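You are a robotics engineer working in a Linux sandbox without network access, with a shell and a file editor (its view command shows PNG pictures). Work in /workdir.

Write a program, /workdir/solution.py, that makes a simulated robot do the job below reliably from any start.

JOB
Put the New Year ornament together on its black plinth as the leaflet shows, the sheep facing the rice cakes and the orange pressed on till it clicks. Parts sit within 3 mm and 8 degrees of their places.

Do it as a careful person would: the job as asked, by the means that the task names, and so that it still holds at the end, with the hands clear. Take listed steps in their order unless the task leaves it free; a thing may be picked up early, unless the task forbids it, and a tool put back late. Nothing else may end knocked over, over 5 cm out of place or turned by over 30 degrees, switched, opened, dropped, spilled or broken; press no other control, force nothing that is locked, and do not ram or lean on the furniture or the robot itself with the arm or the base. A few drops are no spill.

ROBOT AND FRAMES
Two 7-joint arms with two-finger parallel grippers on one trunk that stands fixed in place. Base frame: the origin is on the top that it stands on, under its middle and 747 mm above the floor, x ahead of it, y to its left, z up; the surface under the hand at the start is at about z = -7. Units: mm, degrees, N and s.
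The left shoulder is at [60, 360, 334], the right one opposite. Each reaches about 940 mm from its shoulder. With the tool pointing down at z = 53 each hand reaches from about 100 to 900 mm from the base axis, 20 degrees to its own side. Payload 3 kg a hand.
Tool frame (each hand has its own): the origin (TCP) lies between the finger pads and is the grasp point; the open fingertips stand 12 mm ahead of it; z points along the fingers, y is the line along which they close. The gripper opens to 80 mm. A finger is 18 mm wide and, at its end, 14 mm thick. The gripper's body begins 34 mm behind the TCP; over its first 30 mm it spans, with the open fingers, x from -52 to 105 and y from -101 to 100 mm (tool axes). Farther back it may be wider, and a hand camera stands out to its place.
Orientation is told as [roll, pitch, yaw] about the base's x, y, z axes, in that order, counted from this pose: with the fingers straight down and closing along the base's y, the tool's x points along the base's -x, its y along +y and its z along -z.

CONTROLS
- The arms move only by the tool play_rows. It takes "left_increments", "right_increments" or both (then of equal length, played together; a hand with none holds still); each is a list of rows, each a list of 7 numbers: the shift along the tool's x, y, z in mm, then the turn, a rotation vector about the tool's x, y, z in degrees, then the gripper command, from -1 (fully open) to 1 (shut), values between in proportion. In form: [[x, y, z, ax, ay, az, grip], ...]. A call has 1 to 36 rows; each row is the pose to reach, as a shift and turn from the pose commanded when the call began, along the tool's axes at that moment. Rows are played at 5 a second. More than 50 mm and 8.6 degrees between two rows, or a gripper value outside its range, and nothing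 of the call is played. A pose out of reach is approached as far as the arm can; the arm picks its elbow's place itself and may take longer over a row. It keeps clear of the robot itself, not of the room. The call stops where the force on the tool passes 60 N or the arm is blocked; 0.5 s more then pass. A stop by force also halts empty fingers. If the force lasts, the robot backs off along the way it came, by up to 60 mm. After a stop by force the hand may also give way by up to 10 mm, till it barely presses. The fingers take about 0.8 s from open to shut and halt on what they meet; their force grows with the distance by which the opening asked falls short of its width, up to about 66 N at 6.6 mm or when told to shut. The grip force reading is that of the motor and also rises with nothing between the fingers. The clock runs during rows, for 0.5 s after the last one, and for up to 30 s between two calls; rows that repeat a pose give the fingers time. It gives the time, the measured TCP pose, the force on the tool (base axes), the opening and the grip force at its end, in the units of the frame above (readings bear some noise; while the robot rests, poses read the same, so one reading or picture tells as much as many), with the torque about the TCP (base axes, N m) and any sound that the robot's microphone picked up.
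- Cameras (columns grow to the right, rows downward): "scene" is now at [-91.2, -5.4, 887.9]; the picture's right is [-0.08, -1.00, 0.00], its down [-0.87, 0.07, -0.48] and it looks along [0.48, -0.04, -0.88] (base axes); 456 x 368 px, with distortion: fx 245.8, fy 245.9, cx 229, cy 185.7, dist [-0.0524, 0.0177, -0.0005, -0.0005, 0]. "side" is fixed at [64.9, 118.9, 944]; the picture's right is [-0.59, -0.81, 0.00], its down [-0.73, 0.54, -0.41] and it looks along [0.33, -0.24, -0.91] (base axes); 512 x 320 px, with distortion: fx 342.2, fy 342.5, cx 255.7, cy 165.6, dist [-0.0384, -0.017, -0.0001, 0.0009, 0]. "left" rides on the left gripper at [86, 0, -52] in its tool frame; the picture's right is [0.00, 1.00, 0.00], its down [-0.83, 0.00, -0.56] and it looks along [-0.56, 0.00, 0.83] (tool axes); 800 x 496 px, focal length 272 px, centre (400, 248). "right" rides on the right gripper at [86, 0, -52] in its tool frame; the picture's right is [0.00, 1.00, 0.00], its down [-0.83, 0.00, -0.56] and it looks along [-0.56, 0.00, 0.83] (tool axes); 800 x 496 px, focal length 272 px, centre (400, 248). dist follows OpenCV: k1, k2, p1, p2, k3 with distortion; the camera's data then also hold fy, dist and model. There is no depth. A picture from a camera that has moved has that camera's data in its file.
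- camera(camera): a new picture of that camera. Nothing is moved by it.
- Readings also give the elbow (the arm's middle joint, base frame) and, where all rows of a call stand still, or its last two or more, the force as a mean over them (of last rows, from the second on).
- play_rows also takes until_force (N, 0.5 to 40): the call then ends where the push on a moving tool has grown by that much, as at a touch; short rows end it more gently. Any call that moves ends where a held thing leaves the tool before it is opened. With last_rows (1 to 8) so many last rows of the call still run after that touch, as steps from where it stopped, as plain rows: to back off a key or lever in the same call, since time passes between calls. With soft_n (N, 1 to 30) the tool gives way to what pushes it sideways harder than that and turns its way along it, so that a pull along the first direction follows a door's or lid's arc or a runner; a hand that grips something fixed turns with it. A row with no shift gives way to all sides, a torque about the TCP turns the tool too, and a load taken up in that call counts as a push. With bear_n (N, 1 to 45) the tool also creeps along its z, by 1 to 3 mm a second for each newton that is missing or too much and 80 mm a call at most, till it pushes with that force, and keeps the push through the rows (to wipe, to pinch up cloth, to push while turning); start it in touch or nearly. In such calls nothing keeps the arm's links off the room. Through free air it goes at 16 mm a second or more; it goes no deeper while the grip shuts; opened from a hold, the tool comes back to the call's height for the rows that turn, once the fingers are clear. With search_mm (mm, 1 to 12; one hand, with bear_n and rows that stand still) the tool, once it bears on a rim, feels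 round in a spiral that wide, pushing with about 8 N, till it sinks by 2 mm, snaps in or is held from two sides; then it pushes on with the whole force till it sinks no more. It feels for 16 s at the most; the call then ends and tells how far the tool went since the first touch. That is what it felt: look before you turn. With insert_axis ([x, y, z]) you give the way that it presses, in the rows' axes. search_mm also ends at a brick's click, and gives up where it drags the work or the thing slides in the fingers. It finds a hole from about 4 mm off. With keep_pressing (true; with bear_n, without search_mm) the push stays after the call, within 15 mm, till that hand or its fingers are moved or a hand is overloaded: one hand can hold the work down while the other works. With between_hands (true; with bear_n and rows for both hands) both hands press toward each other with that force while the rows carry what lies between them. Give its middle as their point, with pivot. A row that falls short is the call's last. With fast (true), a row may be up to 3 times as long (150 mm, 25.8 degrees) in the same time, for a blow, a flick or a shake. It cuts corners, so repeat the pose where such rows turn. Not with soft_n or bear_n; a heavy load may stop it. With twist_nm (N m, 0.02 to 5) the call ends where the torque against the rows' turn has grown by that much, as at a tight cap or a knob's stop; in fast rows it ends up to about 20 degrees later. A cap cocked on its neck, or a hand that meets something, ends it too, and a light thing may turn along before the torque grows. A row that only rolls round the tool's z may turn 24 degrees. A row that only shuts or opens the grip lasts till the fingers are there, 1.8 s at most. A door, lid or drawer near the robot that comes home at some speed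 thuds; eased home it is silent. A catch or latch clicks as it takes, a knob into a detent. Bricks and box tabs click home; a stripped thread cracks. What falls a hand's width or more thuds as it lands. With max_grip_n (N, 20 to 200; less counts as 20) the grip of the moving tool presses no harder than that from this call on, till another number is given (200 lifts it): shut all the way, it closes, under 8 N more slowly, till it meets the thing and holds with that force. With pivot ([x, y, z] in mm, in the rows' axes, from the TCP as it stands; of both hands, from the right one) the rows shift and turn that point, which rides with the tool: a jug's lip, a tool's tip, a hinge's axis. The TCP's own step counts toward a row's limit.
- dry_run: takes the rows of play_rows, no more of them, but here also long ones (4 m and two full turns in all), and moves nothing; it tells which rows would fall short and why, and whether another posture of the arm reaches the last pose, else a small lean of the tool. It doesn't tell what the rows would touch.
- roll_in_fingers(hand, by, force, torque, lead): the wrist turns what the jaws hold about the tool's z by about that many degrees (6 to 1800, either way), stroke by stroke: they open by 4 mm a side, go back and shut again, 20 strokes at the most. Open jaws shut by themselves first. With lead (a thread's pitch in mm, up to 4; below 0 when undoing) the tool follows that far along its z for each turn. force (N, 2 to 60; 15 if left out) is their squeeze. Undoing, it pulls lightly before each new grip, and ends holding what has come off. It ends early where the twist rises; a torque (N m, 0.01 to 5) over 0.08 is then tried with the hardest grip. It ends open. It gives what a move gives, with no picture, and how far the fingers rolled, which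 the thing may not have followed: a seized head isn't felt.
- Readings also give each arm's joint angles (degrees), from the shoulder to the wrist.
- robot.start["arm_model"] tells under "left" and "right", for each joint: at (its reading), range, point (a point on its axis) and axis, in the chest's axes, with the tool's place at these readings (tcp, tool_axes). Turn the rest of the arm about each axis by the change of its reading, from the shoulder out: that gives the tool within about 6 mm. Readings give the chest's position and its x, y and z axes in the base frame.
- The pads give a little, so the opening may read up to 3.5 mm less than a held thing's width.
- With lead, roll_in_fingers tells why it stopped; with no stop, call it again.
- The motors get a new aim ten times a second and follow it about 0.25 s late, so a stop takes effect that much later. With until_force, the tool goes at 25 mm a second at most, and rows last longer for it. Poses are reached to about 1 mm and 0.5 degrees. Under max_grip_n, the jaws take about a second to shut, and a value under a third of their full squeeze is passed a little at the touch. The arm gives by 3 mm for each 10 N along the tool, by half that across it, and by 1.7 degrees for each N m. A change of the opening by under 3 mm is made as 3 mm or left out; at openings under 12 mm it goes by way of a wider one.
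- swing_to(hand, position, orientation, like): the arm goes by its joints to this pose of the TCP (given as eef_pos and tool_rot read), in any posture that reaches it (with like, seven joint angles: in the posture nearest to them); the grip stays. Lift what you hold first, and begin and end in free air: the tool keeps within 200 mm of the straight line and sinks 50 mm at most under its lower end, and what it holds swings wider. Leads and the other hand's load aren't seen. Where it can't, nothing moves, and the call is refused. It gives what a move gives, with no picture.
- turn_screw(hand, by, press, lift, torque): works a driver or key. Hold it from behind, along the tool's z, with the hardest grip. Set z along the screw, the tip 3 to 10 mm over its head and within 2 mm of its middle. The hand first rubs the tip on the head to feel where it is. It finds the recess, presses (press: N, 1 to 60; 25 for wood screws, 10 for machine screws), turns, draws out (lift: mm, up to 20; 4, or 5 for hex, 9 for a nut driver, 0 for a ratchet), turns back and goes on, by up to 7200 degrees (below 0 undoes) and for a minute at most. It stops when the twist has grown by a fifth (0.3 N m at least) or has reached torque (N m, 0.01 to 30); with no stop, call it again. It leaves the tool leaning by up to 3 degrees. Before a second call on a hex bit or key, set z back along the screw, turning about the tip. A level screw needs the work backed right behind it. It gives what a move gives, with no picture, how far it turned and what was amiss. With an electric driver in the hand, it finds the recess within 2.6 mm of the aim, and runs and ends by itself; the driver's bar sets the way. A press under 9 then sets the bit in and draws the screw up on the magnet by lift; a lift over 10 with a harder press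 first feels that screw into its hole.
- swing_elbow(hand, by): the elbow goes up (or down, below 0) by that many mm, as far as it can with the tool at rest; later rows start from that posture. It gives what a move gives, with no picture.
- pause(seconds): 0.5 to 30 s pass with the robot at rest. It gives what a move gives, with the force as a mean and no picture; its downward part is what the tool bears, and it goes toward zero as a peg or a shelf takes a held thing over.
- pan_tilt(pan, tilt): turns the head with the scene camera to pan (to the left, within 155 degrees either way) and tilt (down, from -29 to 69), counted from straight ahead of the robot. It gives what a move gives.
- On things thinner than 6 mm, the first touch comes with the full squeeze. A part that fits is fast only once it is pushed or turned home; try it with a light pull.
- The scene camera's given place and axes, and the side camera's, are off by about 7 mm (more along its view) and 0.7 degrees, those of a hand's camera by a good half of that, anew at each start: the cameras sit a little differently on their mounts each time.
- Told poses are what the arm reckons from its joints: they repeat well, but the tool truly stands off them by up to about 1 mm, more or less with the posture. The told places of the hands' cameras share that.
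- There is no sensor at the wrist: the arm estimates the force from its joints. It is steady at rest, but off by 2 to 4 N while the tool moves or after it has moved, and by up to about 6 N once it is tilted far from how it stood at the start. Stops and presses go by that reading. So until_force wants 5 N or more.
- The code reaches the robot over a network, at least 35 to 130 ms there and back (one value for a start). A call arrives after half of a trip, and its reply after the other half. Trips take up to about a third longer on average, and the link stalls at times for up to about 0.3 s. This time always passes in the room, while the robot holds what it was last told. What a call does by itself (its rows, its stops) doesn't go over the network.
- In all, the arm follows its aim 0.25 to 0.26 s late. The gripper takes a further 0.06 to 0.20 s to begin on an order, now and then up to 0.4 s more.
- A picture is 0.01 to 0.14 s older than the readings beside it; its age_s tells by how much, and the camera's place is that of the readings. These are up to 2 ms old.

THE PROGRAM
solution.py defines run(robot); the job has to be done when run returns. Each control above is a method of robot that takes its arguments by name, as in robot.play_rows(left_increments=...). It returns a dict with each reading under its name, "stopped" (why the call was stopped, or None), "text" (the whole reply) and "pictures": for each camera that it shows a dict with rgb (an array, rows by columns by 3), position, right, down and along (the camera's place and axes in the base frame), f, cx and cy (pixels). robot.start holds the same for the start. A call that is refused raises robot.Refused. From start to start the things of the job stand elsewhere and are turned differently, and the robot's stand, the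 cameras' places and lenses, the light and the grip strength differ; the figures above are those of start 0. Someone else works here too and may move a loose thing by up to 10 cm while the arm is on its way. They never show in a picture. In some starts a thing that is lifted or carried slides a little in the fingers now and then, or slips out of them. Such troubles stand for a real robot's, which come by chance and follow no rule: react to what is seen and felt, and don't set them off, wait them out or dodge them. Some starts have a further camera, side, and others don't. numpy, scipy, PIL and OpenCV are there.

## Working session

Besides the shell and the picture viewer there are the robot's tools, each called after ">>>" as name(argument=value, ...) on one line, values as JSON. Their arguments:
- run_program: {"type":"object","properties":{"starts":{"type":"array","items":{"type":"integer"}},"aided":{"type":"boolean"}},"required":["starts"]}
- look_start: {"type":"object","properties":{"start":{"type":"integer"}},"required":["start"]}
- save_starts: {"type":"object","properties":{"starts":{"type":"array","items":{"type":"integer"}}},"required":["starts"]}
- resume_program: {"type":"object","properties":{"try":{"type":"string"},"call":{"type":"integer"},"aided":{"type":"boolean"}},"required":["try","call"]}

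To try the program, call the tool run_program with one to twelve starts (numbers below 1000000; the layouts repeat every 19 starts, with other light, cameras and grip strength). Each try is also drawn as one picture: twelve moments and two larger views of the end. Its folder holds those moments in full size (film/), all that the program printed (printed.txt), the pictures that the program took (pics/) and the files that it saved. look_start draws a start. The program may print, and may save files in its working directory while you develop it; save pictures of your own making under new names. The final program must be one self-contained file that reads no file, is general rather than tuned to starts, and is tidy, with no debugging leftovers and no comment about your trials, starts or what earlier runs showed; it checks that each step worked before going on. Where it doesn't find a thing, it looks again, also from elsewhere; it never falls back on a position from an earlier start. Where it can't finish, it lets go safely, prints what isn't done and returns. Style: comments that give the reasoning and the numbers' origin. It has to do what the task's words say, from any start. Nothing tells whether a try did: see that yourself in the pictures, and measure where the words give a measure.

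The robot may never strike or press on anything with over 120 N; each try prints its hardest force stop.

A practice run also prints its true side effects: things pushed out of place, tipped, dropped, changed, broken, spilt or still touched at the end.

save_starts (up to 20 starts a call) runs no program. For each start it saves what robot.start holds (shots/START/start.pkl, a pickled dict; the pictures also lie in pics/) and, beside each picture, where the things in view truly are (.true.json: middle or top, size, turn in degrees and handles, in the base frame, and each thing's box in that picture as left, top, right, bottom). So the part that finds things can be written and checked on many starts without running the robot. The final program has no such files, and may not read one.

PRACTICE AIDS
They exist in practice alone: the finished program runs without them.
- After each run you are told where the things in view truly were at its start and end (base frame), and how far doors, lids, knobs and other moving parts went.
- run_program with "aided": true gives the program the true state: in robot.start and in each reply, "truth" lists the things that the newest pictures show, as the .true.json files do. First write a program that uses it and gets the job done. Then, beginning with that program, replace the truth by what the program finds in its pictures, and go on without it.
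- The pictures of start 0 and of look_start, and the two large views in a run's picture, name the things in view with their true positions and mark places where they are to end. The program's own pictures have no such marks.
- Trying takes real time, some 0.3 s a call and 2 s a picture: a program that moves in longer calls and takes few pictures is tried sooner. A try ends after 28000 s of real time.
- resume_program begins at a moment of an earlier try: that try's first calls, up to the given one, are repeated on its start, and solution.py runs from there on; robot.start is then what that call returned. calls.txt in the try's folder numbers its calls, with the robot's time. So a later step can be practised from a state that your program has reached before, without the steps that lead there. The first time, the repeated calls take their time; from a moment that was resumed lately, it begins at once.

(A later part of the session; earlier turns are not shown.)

```bash
cd /workdir && sed -n 1501,1800p solution.py
```

```text
    def employ(self, arm, joints):
        """Bring that arm over the table, with the other out of its way."""
        self.rise(arm) if self.busy is arm else self.park()
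        self.busy = arm
        arm.swing(joints)

    def way_to(self, arm, goal, lowest=0.0):
        """The legs of a way to that pose, or None. An empty hand may first swing to a fresh posture."""
        planner = Planner(self.scene)
        for joints in [None] * (self.busy is arm) + ([] if arm.held else list(planner.postures(arm, goal))):
            if joints is not None:
                if not planner.route(arm, joints, arm.model.forward(joints)[0], goal, OPEN, None, lowest):
                    continue
                self.employ(arm, joints)
            way = planner.route(arm, arm.joints, arm.pose, goal, OPEN, arm.held, lowest)
            if way and arm.gets_along(way[0]):
                return way[0]

    def approach(self, arm, legs):
        """Follow a route, making sure before the way down that nothing there has been moved."""
        arm.travel(*legs[:2])
        view, held = arm.look(), arm.held
        if held and self.watch_held(arm, view) and norm(arm.held.middle - held.middle) > 15:
            raise Trouble(f'the {held.name} has slid in the fingers')
        for thing in self.recheck([view]):
            raise Trouble(f'the {thing.name} has been moved')
        arm.travel(legs[2])

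    # ---- looking

    def look_at(self, arm, target, distance, yaw=0.0, pitch=34.0):
        """A picture of the target, from farther off if need be, or None where the arm can't get there.
        At this pitch the camera looks straight down."""
        pose = spin(yaw) @ frame(turn=(0, pitch, 0)) @ DOWN
        for way in distance, distance + 100:
            pose[:3, 3] = np.array((*target[:2], self.scene.table + 20)) - pose[:3, :3] @ (CAMERA + way * SIGHT)
            legs = self.way_to(arm, pose, BLIND)
            if legs:
                arm.travel(legs[0])
                arm.opening = arm.opening if arm.held else OPEN
                arm.travel(*legs[1:])
                return arm.look()

    def sweep(self, arm, places, distance):
        """Pictures from over these places, which are told for the left arm and mirrored for the right."""
        views = [self.look_at(arm, (x, y * SIDE[arm.side]), distance) for x, y in places]
        return [view for view in views if view]

    def handiest(self, place):
        return min(self.arms, key=lambda arm: stretch_cost(arm, tool_pose((*place[:2], 200))) - 0.3 * (arm is self.busy))

    def calibrate(self, arm, calibration):
        """Find the plinth with this hand's camera, and measure it from several sides."""
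        scene = self.scene
        for attempt in range(5):
            arm.mount_error = np.eye(4)
            views = self.sweep(arm, [(370 - 25 * attempt, 200 - 25 * attempt), (370 - 25 * attempt, -30)], 400)
            scene.leaflet = scene.leaflet or scene.find('leaflet', scene.chart(views, ((450, 0), (350, 450)), 6), (-150, -30))[1]
            scene.plinth = scene.find('plinth', scene.chart(views, ((340, 0), (240, 340)), 4))[1]
            for turn, pitch, distance in (0, 34, 270), (-85, 0, 230), (0, 0, 230), (85, 0, 230):
                views.append(self.look_at(arm, scene.plinth.middle, distance, turn + (10 * attempt - 45) * SIDE[arm.side], pitch))
            plinth = calibration.add([view for view in views if view], scene.plinth.pose)
            if plinth:
                scene.resize(calibration.unknowns[0])
                scene.plinth, scene.table = plinth, plinth.pose[2, 3]
                return
        raise Trouble('the plinth was not found')

    def survey(self):
        """Find the leaflet, the plinth and the parts."""
        scene, calibration, overview = self.scene, Calibration(), []
        for arm in self.arms:
            arm.move(raised(arm.pose, max(0, HIGH - arm.pose[2, 3])))
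        for arm in self.arms:
            arm.swing(PARKED)
        for arm in self.arms:
            self.calibrate(arm, calibration)
            overview += self.sweep(arm, [(340, 30), (400, 200), (400, 380)], 300)
        scene.leaflet = scene.settle(scene.grounded(scene.leaflet), overview, [])[1]
        scene.find_missing(overview)
        if scene.missing():
            self.search_table(0)

    def search_table(self, attempt):
        """Look all over the table for missing parts, from other places at each attempt."""
        places = [(x + 25 * (attempt % 3), y + 40 * (attempt % 4)) for x, y in ((260, -20), (400, 0), (440, 180), (400, 380))]
        views = [view for arm in sorted(self.arms, key=lambda arm: arm is not self.busy) for view in self.sweep(arm, places, 280)]
        self.recheck(views)
        self.scene.find_missing(views)

    def look_round(self):
        """After a mishap: see what has changed round the hand, and find again what is missing there."""
        scene, arm = self.scene, self.busy or self.arms[0]
        near = np.clip(arm.pose[:2, 3], (200, -480), (560, 480))
        attitude = (unfold(arm.pose)[3], 10) if arm.held else (0, 34)  # what is held isn't swung about
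        arm = arm if arm.held else self.handiest(near)
        views = [self.look_at(arm, near + shift, 300, *attitude) for shift in ((0, 60), (0, -60), (-50, 0))]
        views = [view for view in views if view]
        self.recheck(views)
        if views and not arm.held:
            scene.find_missing(views, (near, (230, 230)))
        self.unsure = bool(arm.held) and len(scene.missing()) > 1  # that has to wait till the hand is empty

    def recheck(self, views):
        """Follow the plinth if it has been moved, and forget what the pictures show to be gone from its place."""
        scene, gone = self.scene, []
        for thing in [scene.plinth] + scene.trays + scene.loose:
            others = scene.others(thing)
            seeing = [view for view in views if view.shows(view.project(thing.middle), 15) and norm(view.pose[:3, 3] - thing.middle) < 400]
            score, shown = support(thing, seeing, others)
            if shown > 60 and score < DOUBTED:
                score, seen = scene.pin_down(thing, seeing, others)
                if score > SURE:
                    scene.move_plinth(seen.pose) if thing is scene.plinth else setattr(thing, 'pose', seen.pose)
                elif score < (DOUBTED if thing in scene.trays else FOUND):  # from afar, a tray hardly stands out
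                    gone.append(thing)
        if scene.plinth in gone:
            score, plinth = scene.find('plinth', scene.chart(views, (scene.plinth.middle[:2], (240, 240)), 4))
            if score > FOUND:
                scene.move_plinth(plinth.pose)
        scene.trays = [tray for tray in scene.trays if tray not in gone]
        scene.loose = [part for part in scene.loose if part not in gone]
        return gone

    def watch_held(self, arm, view, felt=()):
        """Measure how the part sits in the fingers; it may have slid between the pads, or turned there.
        Among many guesses one may fit by chance, so a slide has to fit clearly better, unless it was felt too."""
        others, part, view.held = self.scene.others(), arm.held, []
        down = -arm.pose[2, :3] * (1, 0, 1)

        def fitted(ways, turns, slack, reach, along=down, hold=arm.holds[-1]):
            guesses = [part.at(arm.pose @ frame(np.multiply(along, way), turn) @ hold) for way in ways for turn in turns]
            return best_fit(guesses, [view], slack, reach, others, arm.pose)

        straight, snug, loose = [(0, 0, 0)], (0.8, 0.7, 0.7, 0.7, 1, 1.5), (1, 0.7, 2, 1.5, 1.5, 1.5)
        room = carry(arm.pose @ arm.holds[-1], part.shape.corners)[:, 2].max() - fingertips(arm.pose, arm.gap)
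        score, seen = fitted([0], straight, snug, 5)
        slides = [(0.02, fitted(felt, straight, loose, 6))] if felt else []
        slides += [(CHANCE, fitted([0], straight, snug, 5, hold=hold)) for hold in arm.holds[-3:-1]]  # in case a slide was none
        slides.append((0.1, fitted([-7, -4, *np.arange(3, np.clip(room, 4, 36), 4)], straight, loose, 6)))
        if part.name in ('bamboo', 'orange') or room < 12:  # the pads don't square these
            slides.append((CLEARLY, fitted([0], [(tilt, 0, 0) for tilt in (-4, 4, -11, 11)], (0.8, 0.7, 0.7, 3, 1, 1.5), 5)))
        if part.name == 'sheep':  # it is held by its round back, and nods as it creeps down
            slides.append((CLEARLY, fitted([2.5], [(0, -3, 0), (0, 3, 0)], (1.2, 0.7, 1.5, 1, 3, 1.5), 6)))
        if part.name == 'screen' and felt:  # it is seen edge on, so a fit hardly moves it lengthwise
            slides.append((CLEARLY, fitted((-4.5, -3, -1.5, 1.5, 3, 4.5), straight, snug, 5, (1, 0, 0))))
        if score < SURE:
            turns = [(0, turn, 0) for turn in (-10, 10, -22, 22)]
            slides.append((max(0.15, 0.45 - score), fitted((0, 5, 11), turns, (3, 0.7, 3, 1, 6, 2), 8)))
        if score < SURE and arm.holds_by_end():  # the pads draw that piece to their middle
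            slides += [(0.1, fitted(range(3, 36, 4), straight, (1, 2, 2, 3, 3, 10), 8, hold=frame((0, y, 0)) @ arm.holds[0]))
                       for y in (-4, 0, 4)]
        unmoved, shown = seen, support(seen, [view], others)[1]
        for gain, (slid_score, slid) in slides:
            # A guess that hides much of its outline behind the fingers has proved so much less.
            slid_score = DOUBTED + (slid_score - DOUBTED) * min(1, 1.3 * support(slid, [view], others)[1] / (shown + 1))
            if slid_score > max(score + gain, FOUND):
                score, seen = slid_score, slid
        arm.held, view.held = seen.at(inv(arm.pose) @ seen.pose), [seen]
        if seen is not unmoved:
            arm.holds.append(arm.held.pose)
        self.scene.backs[part.name] = seen.pose[:3, 1]
        return score

    def watch_plinth(self, view, step):
        """Measure the plinth, which is light and may have been nudged. The fit may tilt it a little to take up
        the camera's errors, so it is levelled again about the place where the step's part enters."""
        scene = self.scene
        score, plinth = scene.pin_down(scene.grounded(scene.plinth), [view], scene.others(scene.plinth), 8)
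        if score > FOUND:
            entry = (step.seat + step.depth * UP) * scene.scale
            scene.move_plinth(frame(carry(plinth.pose, entry)) @ spin(heading(plinth.pose)) @ frame(-entry))
        return score

    def misfit(self, step, view):
        """How that step's part stands off its seat in a picture, or None if it isn't seen there."""
        scene, part = self.scene, self.scene.placed[step]
        self.watch_plinth(view, step)
        leans, yaws = (0, -3.5, 3.5) if step.name in RACKS else [0], (0, -15, 15, -30, 30) if step.name == 'bamboo' else [0]
        guesses = [part.at(part.pose @ frame(turn=(lean, 0, yaw))) for lean in leans for yaw in yaws]
        score, seen = best_fit(guesses, [view], (0.7, 0.7, 2, 3, 3, 12), 5, scene.others(part), part.pose, CHANCE)
        twisted = step.name == 'bamboo' and scene.best_twin(seen, [view], scene.others(part))[0] > score + CLEARLY
        return inv(part.pose) @ seen.pose if score > FOUND and not twisted else None

    def front_view(self, turn):
        """A picture of the ornament, taken that many degrees round from its front."""
        plinth = self.scene.plinth
        return self.look_at(self.handiest(plinth.middle), plinth.middle, 250, heading(plinth.pose) + 90 + turn, 0)

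    def verify(self, step, views):
        """Make sure that a part sits in its place, looking from other sides while that is in doubt.
        If it doesn't, it counts as loose again: on its socket's rim, or somewhere yet to be found."""
        scene, views, errors = self.scene, list(views), [self.misfit(step, view) for view in views]
        further = filter(None, map(self.front_view, (0, 60, -60)))
        while not sits(step, errors) and (view := next(further, None)):
            self.recheck([view])
            views.append(view)
            errors.append(self.misfit(step, view))
        if sits(step, errors):
            if step.name == 'screen':
                self.leaning = min(angle_between(error[:3, 2], UP) for error in errors if error is not None) > 1.6
            return
        score, seen = scene.cocked(scene.placed.pop(step), step.depth, views[-3:])
        if score > FOUND:
            scene.loose.append(seen)
        raise Trouble(f'the {step.name} does not sit in its place')

    # ---- handling

    def fetch(self, part, goals, depth, askew=False):
        """Take a part in a grip that gets it to one of the goals; False if there is no such grip."""
        picks = Planner(self.scene, part).picks(self.arms, part, goals, depth, self.tried, askew=askew)
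        for pick in itertools.islice(picks, 8):
            self.employ(pick.arm, pick.joints)
            if pick.arm.gets_along(pick.legs + pick.rest):
                self.tried.append((pick.arm, pick.tool))
                self.take(part, pick)
                return True
        return False

    def take(self, part, pick):
        """Grip a part and lift it."""
        scene, arm, grip = self.scene, pick.arm, pick.grip
        arm.opening = pick.opening
        self.approach(arm, pick.legs)
        scene.loose.remove(part)  # whatever goes wrong from here on, it has to be found anew
        views = []
        for way in 30, 25:
            views.append(arm.look())
            score, seen = scene.pin_down(part, views, scene.others(), 4)
            latest, shown = support(seen, views[-1:], scene.others())  # from near by, something may hide it
            if score < FOUND or latest < DOUBTED and shown > 20 or norm(seen.middle - part.middle) > 8:
                raise Trouble(f'the {part.name} is not where it was')
            twin_score, twin = scene.best_twin(seen, views, scene.others())
            if twin_score > score + CLEARLY:
                if apart(twin.pose, seen.pose)[1] > 10:
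                    scene.loose.append(twin)  # from afar, it would be mistaken again
                    raise Trouble(f'the {part.name} is turned another way than it seemed')
                seen = twin
            tool = seen.pose @ inv(part.pose) @ pick.tool
            arm.move(backed(tool, way), 20)
        if arm.feel(tool, step=3) < 3:
            arm.pinch()
        if arm.opening or not grip.width - 5 < arm.gap < pick.opening - SPARE + 2:  # the pads give by up to 3.5 mm
            self.let_go(arm)
            raise Trouble(f'the fingers did not get round the {part.name}')
        # The pads centre the part and square it; what the hand is off in their plane remains.
        error = inv(arm.pose) @ tool
        arm.holds = [frame(error[:3, 3] * (1, 0, 1), turn_of(error) * (0, 1, 0)) @ inv(grip.pose)]
        arm.held, arm.width, self.mishaps = part.at(arm.holds[0]), arm.gap, 0
        arm.move(scene.lifted(arm.pose, part), 8)
        self.watch_held(arm, arm.look())
        slide = apart(inv(arm.held.pose), grip.pose)[0]
        if arm.holds_by_end() or slide > (10 if part.name == 'screen' else 4.5):  # too little hold is left
            if self.set_down(arm, tool @ inv(grip.pose), max((arm.pose @ arm.held.pose - seen.pose)[2, 3] - 6, 0)):
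                raise Trouble(f'the {part.name} slid in the fingers as it was lifted')

    def let_go(self, arm):
        arm.held = None
        arm.grip(arm.opening or arm.gap + 1 + RELEASE)
        arm.move(backed(arm.pose, HOVER), 15)

    def bring(self, arm, goals, depth):
        """Carry the held part to over one of the goals, by way of another posture if need be.
        Gives that goal, or None if there is no way in this grip."""
        planner, grip = Planner(self.scene, leeway=1.5), Grip(inv(arm.held.pose), arm.gap + 1, 0)
        options = planner.placings(arm, arm.held, grip, goals, depth)
        for joints in [None] + [joints for _, goal in options[:2] for joints in planner.postures(arm, goal @ grip.pose)]:
            if joints is not None:
                if not any(planner.carries(arm, joints, arm.model.forward(joints)[0], arm.held, grip, options, depth)):
                    continue
                self.employ(arm, joints)
            for goal, legs, rest in planner.carries(arm, arm.joints, arm.pose, arm.held, grip, options, depth):
                if arm.gets_along(legs + rest):
                    self.approach(arm, legs)
                    return goal

    def aim(self, arm, step, goal):
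        """Line the held part up just over its socket, with both in one picture so that the camera's errors
        cancel. Gives the goal as it is seen now, or None if the way has to be planned anew."""
        scene = self.scene
        offset, planned = inv(scene.seat(step)) @ goal, goal @ inv(arm.held.pose)
        for closer in True, False:
            view = arm.look()
            self.watch_held(arm, view)
            if self.watch_plinth(view, step) < DOUBTED:
                raise Trouble('the plinth is not where it was')
            goal = scene.seat(step) @ offset
            tool = goal @ inv(arm.held.pose)
            way, turn = apart(tool, planned)
            if way > 8 or turn > 4:
                return None
            if closer:
                arm.feel(raised(tool, step.depth * scene.scale + 6), step=4)
        return goal

    def dip(self, arm, goal, depth):
        """The camera sees the held screen edge on, and may have it some millimetres wrong lengthwise. So it goes in corner
        first and draws the light plinth along by the slot's end, which lines the two up. Gives the goal as it is then."""
        scene, start = self.scene, arm.pose
```

```bash
cd /workdir && sed -n 1801,2080p solution.py
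```

```text
        for poses in sorted(Planner(scene, leeway=1.5).dips(arm, goal, depth), key=lambda poses: lean_cost(poses[0])):
            if arm.gets_along([poses]):
                arm.place(poses[0])
                if all(arm.feel(pose) < 3.5 for pose in poses[1:]):
                    drawn = frame((poses[-1] @ arm.held.pose - goal)[:3, 3] * (1, 1, 0))
                    scene.move_plinth(drawn @ scene.plinth.pose)
                    return drawn @ goal
                arm.travel(line(arm.pose, poses[0], step=5), line(poses[0], start, step=5))
                break
        return goal

    def lower(self, arm, goal, depth, misses=MISSES[0]):
        """Let the held part down into a socket that deep; True if it went in. Where it meets the rim, a round part
        is rubbed about on it. That would turn any other in the fingers, so those are tried a little to each side."""
        name, start, entered = arm.held.name, arm.pose, max(depth - ENTERED, 3)

        def short():
            return (arm.pose @ arm.held.pose - goal)[2, 3]

        for x, y in misses[:1] if name in ROUND else misses:
            tool = frame(carry(spin(unfold(start)[3]), (x, y, 0))) @ goal @ inv(arm.held.pose)
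            if apart(tool, start)[1] > 5:  # it has turned in the fingers, and the hand may not have room to follow
                break
            arm.place(raised(tool, np.clip(depth + 2, short() - 6, short())))
            arm.feel(raised(tool, -1.5))
            if short() > 2.5:  # it may have slid down in the fingers, and so be at the bottom or on the rim
                self.watch_held(arm, arm.look(), [way for way in (short(), short() - depth) if way > 2.5])
            if name in ROUND and short() > entered:
                arm.bear([arm.pose] * 2, 10, search_mm=4)
            if 2 < short() < entered:  # it is in, but rubs
                arm.feel(raised(arm.pose, -short() - 3), 18)
            if short() < (4 if name in RACKS else entered):  # a board that is barely in would topple
                return True
            arm.move(raised(arm.pose, max(depth - short(), 0) + 4), 5)
        return False

    def press(self, arm, forces):
        """Push down with each of these forces till the orange clicks; the stop comes some 8 N late."""
        for force in forces:
            if not arm.clicked:
                arm.feel(raised(arm.pose, -5 - 0.4 * force), force)  # the arm gives by 0.3 mm a newton
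        self.clicked = arm.clicked

    def hovers(self, part, height, yaws, gap):
        """Bring an empty hand over a part on the plinth, in one way after another. Gives the arm, and a pose at that
        height in the part's frame where there is room for the hand with that gap."""
        planner, stances = Planner(self.scene, part), [tool_pose((0, 0, height), yaw) for yaw in yaws]
        options = [(planner.stance_cost(part.pose @ stance, gap, part) + stretch_cost(arm, part.pose @ stance), arm, stance)
                   for arm in self.arms for stance in stances]
        for _, arm, stance in 2 * sorted((option for option in options if option[0] < np.inf), key=lambda option: option[0]):
            legs = self.way_to(arm, raised(part.pose @ stance, 50))
            if legs:
                self.approach(arm, legs)
                yield arm, stance
        raise Trouble(f'no hand gets over the {part.name}')

    def reach_over(self, step, height, yaws, gap):
        """Bring an empty hand over a part that is in its place, and make sure that it still is; from the front, if it
        is hard to see from above. Gives the arm and its pose on the part."""
        part = self.scene.placed[step]
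        for checks, (arm, stance) in enumerate(self.hovers(part, height, yaws, gap)):
            if sits(step, [self.misfit(step, arm.look())]) or checks:
                return arm, part.pose @ stance
            self.verify(step, [])

    def slide_plinth(self, shift):
        """Draw the plinth over the table by its peg, or by the small cake if that is on the peg."""
        scene, step = self.scene, next(step for step in STEPS if step.name == 'small cake')
        handle, gap = scene.placed.get(step) or scene.new(step.name).at(scene.seat(step)), 44 * scene.scale + SPARE
        arm, stance = next(self.hovers(handle, 16, range(0, 360, 15), gap))
        if self.watch_plinth(arm.look(), step) < FOUND:
            raise Trouble('the plinth is not where it was')
        arm.grip(gap)
        if arm.feel(scene.seat(step) @ stance, step=3) < 3:
            arm.pinch()
            self.slid, start = True, arm.pose
            arm.feel(frame(shift) @ start, 15)
            scene.move_plinth(frame((*(arm.pose - start)[:2, 3], 0)) @ scene.plinth.pose)
        self.let_go(arm)
        self.unsure = self.watch_plinth(arm.look(), step) < SURE

    def draw_out(self, part, step):
        """Bear lightly on a boxed-in part with the shut fingertips and draw it out; False if they don't get at it."""
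        for arm, tool, shift in itertools.islice(Planner(self.scene, part).drags(self.arms, part, step), 18):
            hover = backed(tool, HOVER)
            legs = self.way_to(arm, hover)
            if legs and arm.gets_along(legs + [line(hover, tool), line(tool, shift @ tool)]):
                self.approach(arm, legs)
                self.scene.loose.remove(part)
                self.unsure = True
                arm.grip(0)
                arm.feel(raised(tool, 6), step=4)
                arm.feel(raised(tool, -6), 6)
                arm.bear([arm.pose] * 6 + line(arm.pose, shift @ arm.pose, step=4.5), 6)  # the force takes a second to build up
                arm.move(raised(arm.pose, 12), 6)
                arm.move(backed(arm.pose, HOVER), 15)
                return True
        return False

    def press_from_above(self, step):
        """The click takes up to 42 N, which is more than a grip passes on; so push with the shut fingertips."""
        arm, tool = self.reach_over(step, self.scene.shapes[step.name].corners[:, 2].max() + 12, range(0, 360, 30), 0)
        arm.clicked = False
        arm.grip(0)
        arm.place(raised(tool, 8))
        arm.feel(raised(tool, -4))
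        self.press(arm, (25, 40, 40))
        arm.move(raised(arm.pose, HOVER), 15)
        arm.grip(OPEN)
        self.verify(step, [arm.look()])

    def straighten(self, step):
        """A jolt tips the screen against the side of its slot, which takes its middle 4 mm off. A pinch rights it."""
        arm, tool = self.reach_over(step, 106 * self.scene.scale, (0, 180), 34)
        arm.grip(34)
        if arm.feel(tool, step=3) < 3:
            arm.place(tool)
            arm.pinch()
        self.let_go(arm)
        self.verify(step, [arm.look()])

    def insert(self, arm, step):
        """Put the held part into its socket or on the peg and let go; or set it down if that fails in this grip."""
        scene, part, depth = self.scene, arm.held, step.depth * self.scene.scale
        arm.clicked = False
        for misses in MISSES:
            goal = self.bring(arm, scene.goals(step), depth)
            if goal is None or arm.holds_by_end():
                break
            try:
                goal = self.aim(arm, step, goal)
                if goal is not None and step.name == 'screen':
                    goal = self.dip(arm, goal, depth)
                if goal is None or not self.lower(arm, goal, depth, misses):
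                    continue
                if step.name == 'orange':
                    self.press(arm, [22])
            except Slip as slip:  # from right over its place, it may well have dropped into it
                print(slip)
            scene.placed[step] = part.at(scene.seat(step))
            self.let_go(arm)
            return self.verify(step, [] if step.name == 'screen' else [arm.look()])  # edge on, a cocked screen looks right
        known = list(scene.loose)
        self.put_down(arm, scene.seat(step))
        scene.loose = [other for other in scene.loose if other in known]  # it may have been seen wrongly
        raise Trouble(f'the {step.name} would not go in from this grip')

    def set_down(self, arm, goal, depth):
        """Lower the held part to a resting place right under it and let go; False if something is in the way."""
        scene, part = self.scene, arm.held.at(goal)
        arm.feel(raised(goal @ inv(arm.held.pose), depth + 6), step=4)
        if not self.lower(arm, goal, depth):
            if not arm.holds_by_end():
                return False
            arm.feel(raised(arm.pose, -8))  # it hangs lower than it seemed
        self.let_go(arm)
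        score, seen = scene.pin_down(part, [arm.look()], scene.others())
        if score > FOUND and goal[2, 2] > 0.95:
            scene.loose.append(seen)
        else:  # it may have rolled or toppled
            self.unsure = True
        return True

    def put_down(self, arm, seat, goals=None):
        """Carry the held part to one of the goals and set it down, or else wherever this grip allows."""
        scene, depth = self.scene, RACK_DEPTH * self.scene.scale
        anywhere = Planner(scene).waypoints(arm.held.at(arm.pose @ arm.held.pose), seat)
        for goals in itertools.chain([goals] if goals else [], anywhere):
            goal = self.bring(arm, goals, depth)
            if goal is not None:
                view = arm.look()
                self.watch_held(arm, view)
                for tray in scene.trays:
                    if tray.name == arm.held.name + ' tray':  # a rack has to be hit to a millimetre
                        seen = scene.grounded(scene.pin_down(tray, [view], scene.others(tray), 4)[1])
                        goal, tray.pose = seen.pose @ inv(tray.pose) @ goal, seen.pose
                if self.set_down(arm, goal, depth):
                    return
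        raise Trouble(f'there is no place to set the {arm.held.name} down')

    # ---- the steps

    def is_done(self, step):
        amiss = {'screen': self.leaning, 'orange': not self.clicked}.get(step.name)
        return step in self.scene.placed and not (amiss and self.touches[step] < 4)

    def advance(self, step, attempt):
        """Do the next thing that a step needs: find its part, get it and its seat within reach, put it in, or touch it up."""
        scene, arm, seat = self.scene, self.busy, self.scene.seat(step)
        if step in scene.placed:
            self.touches[step] += 1
            return self.straighten(step) if step.name == 'screen' else self.press_from_above(step)
        if arm and arm.held:
            self.mishaps += 1
            return self.insert(arm, step) if arm.held.name == step.name and self.mishaps < 4 else self.put_down(arm, seat)
        parts = [part for part in scene.loose if part.name == step.name]
        for part in parts:
            if self.fetch(part, scene.goals(step), step.depth * scene.scale):
                return self.insert(self.busy, step)
        if parts and not self.slid and (shift := plinth_shift(scene, self.arms, parts[0], step)).any():
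            return self.slide_plinth(shift)
        for part in parts:
            for other, goals in Planner(scene, part).detours(self.arms, part, step):
                if self.fetch(other, goals, RACK_DEPTH * scene.scale, askew=True):
                    return self.put_down(self.busy, seat, goals)
        if not any(self.draw_out(part, step) for part in parts):
            scene.loose = [part for part in scene.loose if part not in parts]  # they may have been seen wrongly
            self.search_table(attempt)

    def do(self, step):
        """One step of the leaflet, taken up again from how things are after any mishap."""
        self.tried = []
        for attempt in range(TRIES):
            try:
                if self.unsure:
                    self.look_round()
                self.advance(step, attempt)
            except (Trouble, self.robot.Refused) as trouble:
                print(f'{step.name}: {trouble}')
                self.unsure = True
            if self.is_done(step):
                return
        raise Trouble(f'the {step.name} could not be put in its place')

    def inspect(self):
        """See that no later step has upset an earlier one; True if all is well. The clicked orange holds the cakes."""
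        views = [view for view in map(self.front_view, (35, -35)) if view]
        self.recheck(views)
        for step in STEPS:
            if step.name not in ROUND:
                self.verify(step, views)
        return all(map(self.is_done, STEPS))

    def assemble(self):
        self.survey()
        for _ in range(5):
            for step in STEPS:
                if not self.is_done(step):
                    self.do(step)
            try:
                if self.inspect():
                    return
            except (Trouble, self.robot.Refused) as trouble:
                print(f'Inspection: {trouble}')
                self.unsure = True
        raise Trouble('the ornament did not pass the inspection')

    def finish(self):
        """Leave with empty hands, clear of the work."""
        arm = self.busy
        try:
            if arm and arm.held:
                self.put_down(arm, self.scene.plinth.pose)
        except Trouble:
            if arm.held:
                arm.feel(raised(arm.pose, self.scene.table - arm.pose[2, 3]))
                self.let_go(arm)
        self.park()


def run(robot):
    job, faults = Job(robot), []
    for stage in job.assemble, job.finish:
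        try:
            stage()
        except Exception as error:  # whatever it was, the hands have to let go safely
            faults.append(str(error))
    faults += [f'the {step.name} is not in its place' for step in STEPS if step not in job.scene.placed]
    if not job.clicked:
        faults.append('the orange was not heard to click')
    print('Not done: ' + '; '.join(faults) if faults else 'The ornament is together.')
```

>>> run_program(starts=[97,98,99,100,101,102,103,104,105,106,107,108], aided=false)

```text
start 97: the program ran to its end; ended at 602 s after 402 calls; force stops 0; side effects: none; picture: runs/044_start97/film.png
truly, at the start (base frame, mm): ornament plinth middle [288.0, -88.0, 44.0], turned 165.0 degrees; large rice cake middle [312.0, 132.0, 10.0], turned -105.0 degrees; small rice cake middle [262.0, -328.0, 8.0], turned -77.0 degrees; gold screen middle [385.0, -365.0, 55.0], turned -77.0 degrees; bamboo decoration middle [259.0, 258.0, 33.0], turned 109.0 degrees; bamboo decoration middle [445.0, -502.0, 9.0], turned -170.0 degrees; greeting sign middle [402.0, 108.0, 30.0], turned -105.0 degrees; clay sheep middle [292.0, -253.0, 13.0], turned 52.0 degrees; wooden orange middle [346.0, 57.0, 5.0], turned 48.0 degrees; ornament leaflet middle [571.0, -104.0, 126.0], turned -93.0 degrees; rice cake board middle [365.0, 158.0, 5.0], turned -105.0 degrees; blue t-shirt middle [504.0, 406.0, 4.0], its own corners (two of the hem, then the upper outer ends) [[625.0, 423.0, 5.0], [622.0, 357.0, 2.0], [529.0, 332.0, 3.0], [540.0, 477.0, 5.0]], the middle of its top edge [628.0, 401.0, 1.0], 27% lying open; gold screen board middle [319.0, -360.0, 5.0], turned -77.0 degrees; yuzu soap middle [703.0, 400.0, 5.0], turned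 -93.0 degrees
truly, at the end (base frame, mm): ornament plinth middle [285.0, -87.0, 44.0], turned 165.0 degrees; large rice cake middle [288.0, -75.0, 55.0], turned 140.0 degrees; small rice cake middle [288.0, -76.0, 76.0], turned 129.0 degrees; gold screen middle [271.0, -138.0, 69.0], turned 165.0 degrees; bamboo decoration middle [357.0, -133.0, 52.0], turned 166.0 degrees; bamboo decoration middle [200.0, -90.0, 52.0], turned 163.0 degrees; greeting sign middle [369.0, -70.0, 44.0], turned 165.0 degrees; clay sheep middle [225.0, -30.0, 32.0], turned 165.0 degrees; wooden orange middle [288.0, -76.0, 97.0], turned 45.0 degrees
The ornament is together.

start 98: the program ran to its end; ended at 599 s after 394 calls; force stops 0; side effects: none; picture: runs/044_start98/film.png
truly, at the start (base frame, mm): ornament plinth middle [265.0, -60.0, 43.0], turned -150.0 degrees; large rice cake middle [236.0, 191.0, 10.0], turned -85.0 degrees; small rice cake middle [267.0, -226.0, 8.0], turned -85.0 degrees; gold screen middle [383.0, -279.0, 54.0], turned -85.0 degrees; bamboo decoration middle [240.0, 128.0, 32.0], turned -6.0 degrees; bamboo decoration middle [300.0, -310.0, 38.0], turned 163.0 degrees; greeting sign middle [327.0, 199.0, 30.0], turned -85.0 degrees; clay sheep middle [317.0, -366.0, 13.0], turned -3.0 degrees; wooden orange middle [300.0, 131.0, 5.0], turned 171.0 degrees; ornament leaflet middle [520.0, -70.0, 126.0], turned -86.0 degrees; gold screen board middle [319.0, -265.0, 5.0], turned -85.0 degrees; rice cake board middle [276.0, 233.0, 5.0], turned -85.0 degrees; blue t-shirt middle [379.0, 499.0, 5.0], its own corners (two of the hem, then the upper outer ends) [[496.0, 532.0, 5.0], [502.0, 466.0, 2.0], [414.0,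 429.0, 3.0], [404.0, 574.0, 5.0]], the middle of its top edge [503.0, 510.0, 1.0], 27% lying open
truly, at the end (base frame, mm): ornament plinth middle [264.0, -61.0, 43.0], turned -150.0 degrees; large rice cake middle [258.0, -51.0, 54.0], turned -86.0 degrees; small rice cake middle [259.0, -51.0, 75.0], turned 161.0 degrees; gold screen middle [290.0, -106.0, 68.0], turned -150.0 degrees; bamboo decoration middle [346.0, -43.0, 51.0], turned -150.0 degrees; bamboo decoration middle [208.0, -123.0, 51.0], turned -150.0 degrees; greeting sign middle [309.0, 10.0, 43.0], turned -150.0 degrees; clay sheep middle [183.0, -64.0, 32.0], turned -150.0 degrees; wooden orange middle [259.0, -51.0, 96.0], turned 30.0 degrees
The ornament is together.

start 99: the program ran to its end; ended at 544 s after 375 calls; force stops 0; side effects: none; picture: runs/044_start99/film.png
truly, at the start (base frame, mm): ornament plinth middle [318.0, 1.0, 47.0], turned 164.0 degrees; large rice cake middle [335.0, 158.0, 14.0], turned -98.0 degrees; small rice cake middle [249.0, -276.0, 12.0], turned -86.0 degrees; gold screen middle [361.0, -331.0, 57.0], turned -86.0 degrees; bamboo decoration middle [298.0, 304.0, 35.0], turned -76.0 degrees; bamboo decoration middle [315.0, -359.0, 41.0], turned -33.0 degrees; greeting sign middle [424.0, 145.0, 33.0], turned -98.0 degrees; clay sheep middle [229.0, -389.0, 22.0], turned 8.0 degrees; wooden orange middle [507.0, 255.0, 9.0], turned 15.0 degrees; ornament leaflet middle [569.0, -64.0, 130.0], turned -101.0 degrees; blue t-shirt middle [544.0, 423.0, 9.0], its own corners (two of the hem, then the upper outer ends) [[667.0, 429.0, 9.0], [657.0, 363.0, 6.0], [563.0, 347.0, 7.0], [587.0, 491.0, 9.0]], the middle of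 its top edge [668.0, 406.0, 5.0], 27% lying open; rice cake board middle [383.0, 189.0, 9.0], turned -98.0 degrees; yuzu soap middle [742.0, 399.0, 27.0], turned 85.0 degrees
truly, at the end (base frame, mm): ornament plinth middle [318.0, 1.0, 47.0], turned 164.0 degrees; large rice cake middle [321.0, 12.0, 57.0], turned -89.0 degrees; small rice cake middle [321.0, 13.0, 77.0], turned 16.0 degrees; gold screen middle [303.0, -48.0, 71.0], turned 164.0 degrees; bamboo decoration middle [236.0, -1.0, 54.0], turned 164.0 degrees; bamboo decoration middle [386.0, -44.0, 54.0], turned 161.0 degrees; greeting sign middle [399.0, 17.0, 47.0], turned 164.0 degrees; clay sheep middle [260.0, 57.0, 35.0], turned 164.0 degrees; wooden orange middle [321.0, 12.0, 98.0], turned -71.0 degrees
The ornament is together.

start 100: the program ran to its end; ended at 566 s after 388 calls; force stops 0; side effects: none; picture: runs/044_start100/film.png
truly, at the start (base frame, mm): ornament plinth middle [290.0, -69.0, 50.0], turned -36.0 degrees; large rice cake middle [231.0, 174.0, 16.0], turned -75.0 degrees; small rice cake middle [341.0, -281.0, 14.0], turned -73.0 degrees; gold screen middle [467.0, -310.0, 61.0], turned -73.0 degrees; bamboo decoration middle [259.0, 98.0, 38.0], turned -4.0 degrees; bamboo decoration middle [419.0, -360.0, 44.0], turned 95.0 degrees; greeting sign middle [321.0, 198.0, 36.0], turned -75.0 degrees; clay sheep middle [412.0, -305.0, 24.0], turned 22.0 degrees; wooden orange middle [373.0, 303.0, 11.0], turned 83.0 degrees; ornament leaflet middle [545.0, 35.0, 131.0], turned -75.0 degrees; gold screen board middle [401.0, -309.0, 11.0], turned -73.0 degrees; yuzu soap middle [516.0, 538.0, 12.0], turned -75.0 degrees; blue t-shirt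 middle [325.0, 483.0, 10.0], its own corners (two of the hem, then the upper outer ends) [[435.0, 537.0, 10.0], [452.0, 472.0, 7.0], [372.0, 420.0, 8.0], [337.0, 561.0, 10.0]], the middle of its top edge [445.0, 516.0, 6.0], 27% lying open
truly, at the end (base frame, mm): ornament plinth middle [287.0, -66.0, 50.0], turned -36.0 degrees; large rice cake middle [280.0, -75.0, 61.0], turned -161.0 degrees; small rice cake middle [280.0, -76.0, 82.0], turned 16.0 degrees; gold screen middle [318.0, -23.0, 75.0], turned -36.0 degrees; bamboo decoration middle [368.0, -93.0, 58.0], turned -37.0 degrees; bamboo decoration middle [236.0, 3.0, 58.0], turned -36.0 degrees; greeting sign middle [203.0, -53.0, 50.0], turned -36.0 degrees; clay sheep middle [324.0, -140.0, 38.0], turned -36.0 degrees; wooden orange middle [280.0, -75.0, 103.0], turned 126.0 degrees
The ornament is together.

start 101: the program ran to its end; ended at 577 s after 377 calls; force stops 0; side effects: none; picture: runs/044_start101/film.png
truly, at the start (base frame, mm): ornament plinth middle [274.0, -64.0, 46.0], turned -106.0 degrees; large rice cake middle [295.0, 161.0, 13.0], turned -81.0 degrees; small rice cake middle [360.0, -244.0, 11.0], turned -86.0 degrees; gold screen middle [472.0, -298.0, 56.0], turned -86.0 degrees; bamboo decoration middle [255.0, 242.0, 40.0], turned -170.0 degrees; bamboo decoration middle [438.0, -337.0, 40.0], turned 97.0 degrees; greeting sign middle [383.0, 176.0, 32.0], turned -81.0 degrees; clay sheep middle [429.0, -228.0, 21.0], turned -28.0 degrees; wooden orange middle [345.0, 307.0, 8.0], turned 33.0 degrees; ornament leaflet middle [592.0, 2.0, 129.0], turned -79.0 degrees; blue t-shirt middle [414.0, 499.0, 8.0], its own corners (two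 of the hem, then the upper outer ends) [[529.0, 541.0, 8.0], [539.0, 475.0, 5.0], [454.0, 431.0, 6.0], [435.0, 576.0, 8.0]], the middle of its top edge [537.0, 519.0, 4.0], 27% lying open; yuzu soap middle [610.0, 534.0, 8.0], turned -81.0 degrees; gold screen board middle [410.0, -283.0, 8.0], turned -86.0 degrees; rice cake board middle [330.0, 205.0, 8.0], turned -81.0 degrees
truly, at the end (base frame, mm): ornament plinth middle [273.0, -68.0, 46.0], turned -106.0 degrees; large rice cake middle [262.0, -65.0, 56.0], turned -90.0 degrees; small rice cake middle [262.0, -65.0, 76.0], turned -155.0 degrees; gold screen middle [322.0, -81.0, 70.0], turned -106.0 degrees; bamboo decoration middle [318.0, 0.0, 53.0], turned -104.0 degrees; bamboo decoration middle [275.0, -150.0, 53.0], turned -108.0 degrees; greeting sign middle [256.0, 13.0, 46.0], turned -106.0 degrees; clay sheep middle [217.0, -125.0, 34.0], turned -106.0 degrees; wooden orange middle [262.0, -65.0, 97.0], turned 81.0 degrees
The ornament is together.

start 102: the program ran to its end; ended at 579 s after 391 calls; force stops 0; side effects: none; picture: runs/044_start102/film.png
truly, at the start (base frame, mm): 
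truly, at the end (base frame, mm): ornament plinth middle [280.0, -16.0, 45.0], turned 173.0 degrees; large rice cake middle [282.0, -4.0, 56.0], turned -97.0 degrees; small rice cake middle [282.0, -4.0, 76.0], turned -88.0 degrees; gold screen middle [274.0, -68.0, 69.0], turned 173.0 degrees; bamboo decoration middle [197.0, -30.0, 53.0], turned 172.0 degrees; bamboo decoration middle [357.0, -51.0, 53.0], turned 173.0 degrees; greeting sign middle [360.0, 13.0, 45.0], turned 173.0 degrees; clay sheep middle [213.0, 32.0, 33.0], turned 173.0 degrees; wooden orange middle [282.0, -4.0, 97.0], turned 39.0 degrees
large cake: the large cake is not where it was
The ornament is together.

start 103: the program ran to its end; ended at 672 s after 430 calls; force stops 0; side effects: none; picture: runs/044_start103/film.png
truly, at the start (base frame, mm): ornament plinth middle [285.0, 75.0, 42.0], turned -159.0 degrees; large rice cake middle [354.0, 273.0, 10.0], turned -106.0 degrees; small rice cake middle [224.0, -152.0, 8.0], turned -99.0 degrees; gold screen middle [321.0, -231.0, 53.0], turned -99.0 degrees; bamboo decoration middle [433.0, 329.0, 37.0], turned -157.0 degrees; bamboo decoration middle [272.0, -228.0, 37.0], turned 168.0 degrees; greeting sign middle [440.0, 248.0, 29.0], turned -106.0 degrees; clay sheep middle [186.0, -241.0, 18.0], turned 71.0 degrees; wooden orange middle [350.0, 380.0, 10.0], turned 35.0 degrees; ornament leaflet middle [572.0, 70.0, 126.0], turned -104.0 degrees; rice cake board middle [405.0, 297.0, 5.0], turned -106.0 degrees; blue t-shirt middle [603.0, 525.0, 5.0], its own corners (two of the hem, then the upper outer ends) [[725.0, 517.0, 5.0], [708.0, 453.0, 2.0], [613.0, 447.0, 3.0], [652.0, 587.0, 5.0]], the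 middle of its top edge [724.0, 495.0, 1.0], 27% lying open
truly, at the end (base frame, mm): ornament plinth middle [282.0, 74.0, 42.0], turned -160.0 degrees; large rice cake middle [278.0, 85.0, 53.0], turned -54.0 degrees; small rice cake middle [279.0, 85.0, 73.0], turned -105.0 degrees; gold screen middle [300.0, 27.0, 66.0], turned -160.0 degrees; bamboo decoration middle [364.0, 79.0, 50.0], turned -159.0 degrees; bamboo decoration middle [217.0, 24.0, 50.0], turned -160.0 degrees; greeting sign middle [338.0, 135.0, 42.0], turned -160.0 degrees; clay sheep middle [203.0, 85.0, 31.0], turned -160.0 degrees; wooden orange middle [278.0, 85.0, 94.0], turned -6.0 degrees
The ornament is together.

start 104: the program ran to its end; ended at 719 s after 480 calls; force stops 0; side effects: none; picture: runs/044_start104/film.png
truly, at the start (base frame, mm): ornament plinth middle [251.0, -52.0, 47.0], turned 103.0 degrees; large rice cake middle [281.0, 172.0, 13.0], turned -90.0 degrees; small rice cake middle [264.0, -238.0, 12.0], turned -95.0 degrees; gold screen middle [370.0, -312.0, 59.0], turned -95.0 degrees; bamboo decoration middle [345.0, 248.0, 42.0], turned -8.0 degrees; bamboo decoration middle [236.0, -386.0, 36.0], turned -136.0 degrees; greeting sign middle [374.0, 172.0, 34.0], turned -90.0 degrees; clay sheep middle [333.0, -251.0, 22.0], turned -133.0 degrees; wooden orange middle [402.0, 251.0, 14.0], turned 45.0 degrees; ornament leaflet middle [544.0, -40.0, 129.0], turned -90.0 degrees; blue t-shirt middle [453.0, 466.0, 7.0], its own corners (two of the hem, then the upper outer ends) [[573.0, 489.0, 8.0], [572.0, 422.0, 5.0], [481.0, 393.0, 6.0], [485.0, 538.0, 8.0]], the middle of its top edge [577.0, 467.0, 4.0], 27% lying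 open; rice cake board middle [325.0, 211.0, 8.0], turned -90.0 degrees; yuzu soap middle [652.0, 470.0, 9.0], turned -90.0 degrees
truly, at the end (base frame, mm): ornament plinth middle [251.0, -49.0, 47.0], turned 104.0 degrees; large rice cake middle [263.0, -46.0, 59.0], turned 24.0 degrees; small rice cake middle [262.0, -46.0, 79.0], turned 53.0 degrees; gold screen middle [200.0, -62.0, 72.0], turned 104.0 degrees; bamboo decoration middle [247.0, -134.0, 55.0], turned 105.0 degrees; bamboo decoration middle [206.0, 23.0, 55.0], turned 103.0 degrees; greeting sign middle [309.0, -114.0, 47.0], turned 104.0 degrees; clay sheep middle [271.0, 32.0, 36.0], turned 104.0 degrees; wooden orange middle [263.0, -46.0, 101.0], turned 43.0 degrees
screen: the screen slid in the fingers as it was lifted
The ornament is together.

start 105: the program ran to its end; ended at 773 s after 498 calls; force stops 0; side effects: none; picture: runs/044_start105/film.png
truly, at the start (base frame, mm): ornament plinth middle [225.0, -92.0, 43.0], turned -77.0 degrees; large rice cake middle [249.0, 115.0, 9.0], turned -66.0 degrees; small rice cake middle [299.0, -319.0, 7.0], turned -53.0 degrees; gold screen middle [430.0, -302.0, 55.0], turned -53.0 degrees; bamboo decoration middle [178.0, 89.0, 32.0], turned -77.0 degrees; bamboo decoration middle [443.0, -401.0, 32.0], turned -79.0 degrees; greeting sign middle [336.0, 154.0, 29.0], turned -66.0 degrees; clay sheep middle [369.0, -347.0, 17.0], turned 68.0 degrees; wooden orange middle [187.0, 197.0, 9.0], turned -166.0 degrees; gold screen board middle [366.0, -325.0, 3.0], turned -53.0 degrees; ornament leaflet middle [542.0, -27.0, 124.0], turned -78.0 degrees; yuzu soap middle [535.0, 494.0, 11.0], turned -78.0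 degrees; blue t-shirt middle [342.0, 447.0, 3.0], its own corners (two of the hem, then the upper outer ends) [[454.0, 496.0, 3.0], [468.0, 431.0, 0.0], [386.0, 382.0, 1.0], [357.0, 524.0, 3.0]], the middle of its top edge [463.0, 475.0, -1.0], 27% lying open
truly, at the end (base frame, mm): ornament plinth middle [204.0, -87.0, 43.0], turned -77.0 degrees; large rice cake middle [192.0, -90.0, 55.0], turned -98.0 degrees; small rice cake middle [192.0, -89.0, 76.0], turned -21.0 degrees; gold screen middle [256.0, -75.0, 69.0], turned -77.0 degrees; bamboo decoration middle [210.0, 0.0, 52.0], turned -75.0 degrees; bamboo decoration middle [247.0, -162.0, 52.0], turned -78.0 degrees; greeting sign middle [148.0, -20.0, 43.0], turned -78.0 degrees; clay sheep middle [181.0, -169.0, 31.0], turned -77.0 degrees; wooden orange middle [192.0, -90.0, 98.0], turned -108.0 degrees
The ornament is together.

start 106: the program ran to its end; ended at 668 s after 445 calls; force stops 0; side effects: none; picture: runs/044_start106/film.png
truly, at the start (base frame, mm): 
truly, at the end (base frame, mm): ornament plinth middle [280.0, -50.0, 43.0], turned 82.0 degrees; large rice cake middle [292.0, -52.0, 54.0], turned 156.0 degrees; small rice cake middle [292.0, -52.0, 74.0], turned -39.0 degrees; gold screen middle [228.0, -43.0, 67.0], turned 82.0 degrees; bamboo decoration middle [266.0, 33.0, 51.0], turned 82.0 degrees; bamboo decoration middle [244.0, -127.0, 51.0], turned 82.0 degrees; greeting sign middle [309.0, -131.0, 43.0], turned 82.0 degrees; clay sheep middle [328.0, 17.0, 31.0], turned 82.0 degrees; wooden orange middle [292.0, -52.0, 96.0], turned -145.0 degrees
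The ornament is together.

start 107: the program ran to its end; ended at 887 s after 564 calls; force stops 0; side effects: none; picture: runs/044_start107/film.png
truly, at the start (base frame, mm): ornament plinth middle [260.0, -5.0, 44.0], turned -127.0 degrees; large rice cake middle [229.0, 200.0, 11.0], turned -97.0 degrees; small rice cake middle [270.0, -232.0, 9.0], turned -100.0 degrees; gold screen middle [369.0, -313.0, 56.0], turned -100.0 degrees; bamboo decoration middle [162.0, 259.0, 33.0], turned -146.0 degrees; bamboo decoration middle [329.0, -332.0, 39.0], turned -26.0 degrees; greeting sign middle [321.0, 189.0, 31.0], turned -97.0 degrees; clay sheep middle [201.0, -202.0, 13.0], turned -44.0 degrees; wooden orange middle [356.0, 328.0, 6.0], turned 24.0 degrees; ornament leaflet middle [518.0, 4.0, 127.0], turned -85.0 degrees; yuzu soap middle [578.0, 521.0, 6.0], turned -85.0 degrees; blue t-shirt middle [380.0, 499.0, 5.0], its own corners (two of the hem, then the upper outer ends) [[497.0, 533.0, 5.0], [503.0, 467.0, 2.0], [415.0, 429.0, 3.0], [405.0, 574.0, 5.0]], the middle of its top edge [504.0, 511.0, 1.0], 27% lying open; gold screen board middle [310.0, -283.0, 6.0], turned -100.0 degrees
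truly, at the end (base frame, mm): ornament plinth middle [263.0, -3.0, 44.0], turned -127.0 degrees; large rice cake middle [253.0, 4.0, 56.0], turned -149.0 degrees; small rice cake middle [254.0, 3.0, 76.0], turned 176.0 degrees; gold screen middle [304.0, -35.0, 69.0], turned -127.0 degrees; bamboo decoration middle [234.0, -83.0, 52.0], turned -128.0 degrees; bamboo decoration middle [331.0, 45.0, 52.0], turned -127.0 degrees; greeting sign middle [277.0, 81.0, 44.0], turned -127.0 degrees; clay sheep middle [188.0, -38.0, 33.0], turned -127.0 degrees; wooden orange middle [253.0, 4.0, 97.0], turned -81.0 degrees
bamboo: the bamboo slipped out of the fingers
bamboo: the bamboo would not go in from this grip
The ornament is together.

start 108: the program ran to its end; ended at 805 s after 477 calls; force stops 0; side effects: none; picture: runs/044_start108/film.png
truly, at the start (base frame, mm): ornament plinth middle [299.0, -70.0, 44.0], turned -145.0 degrees; large rice cake middle [293.0, 112.0, 10.0], turned -89.0 degrees; small rice cake middle [294.0, -326.0, 8.0], turned -95.0 degrees; gold screen middle [402.0, -399.0, 56.0], turned -95.0 degrees; bamboo decoration middle [331.0, 275.0, 33.0], turned 3.0 degrees; bamboo decoration middle [398.0, -225.0, 33.0], turned 62.0 degrees; greeting sign middle [388.0, 114.0, 30.0], turned -89.0 degrees; clay sheep middle [268.0, -406.0, 18.0], turned -171.0 degrees; wooden orange middle [397.0, 190.0, 10.0], turned -105.0 degrees; ornament leaflet middle [565.0, -67.0, 125.0], turned -88.0 degrees; rice cake board middle [337.0, 153.0, 5.0], turned -89.0 degrees; blue t-shirt middle [459.0, 430.0, 4.0], its own corners (two of the hem, then the upper outer ends) [[579.0, 455.0, 4.0], [580.0, 389.0, 1.0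], [489.0, 357.0, 2.0], [490.0, 503.0, 4.0]], the middle of its top edge [584.0, 433.0, 0.0], 27% lying open; gold screen board middle [339.0, -374.0, 5.0], turned -95.0 degrees; yuzu soap middle [658.0, 437.0, 4.0], turned -89.0 degrees
truly, at the end (base frame, mm): ornament plinth middle [300.0, -70.0, 44.0], turned -145.0 degrees; large rice cake middle [293.0, -60.0, 56.0], turned -169.0 degrees; small rice cake middle [293.0, -60.0, 76.0], turned 138.0 degrees; gold screen middle [331.0, -113.0, 69.0], turned -145.0 degrees; bamboo decoration middle [382.0, -43.0, 52.0], turned -144.0 degrees; bamboo decoration middle [248.0, -138.0, 52.0], turned -146.0 degrees; greeting sign middle [340.0, 8.0, 44.0], turned -145.0 degrees; clay sheep middle [217.0, -80.0, 32.0], turned -145.0 degrees; wooden orange middle [293.0, -60.0, 98.0], turned -29.0 degrees
The ornament is together.
```

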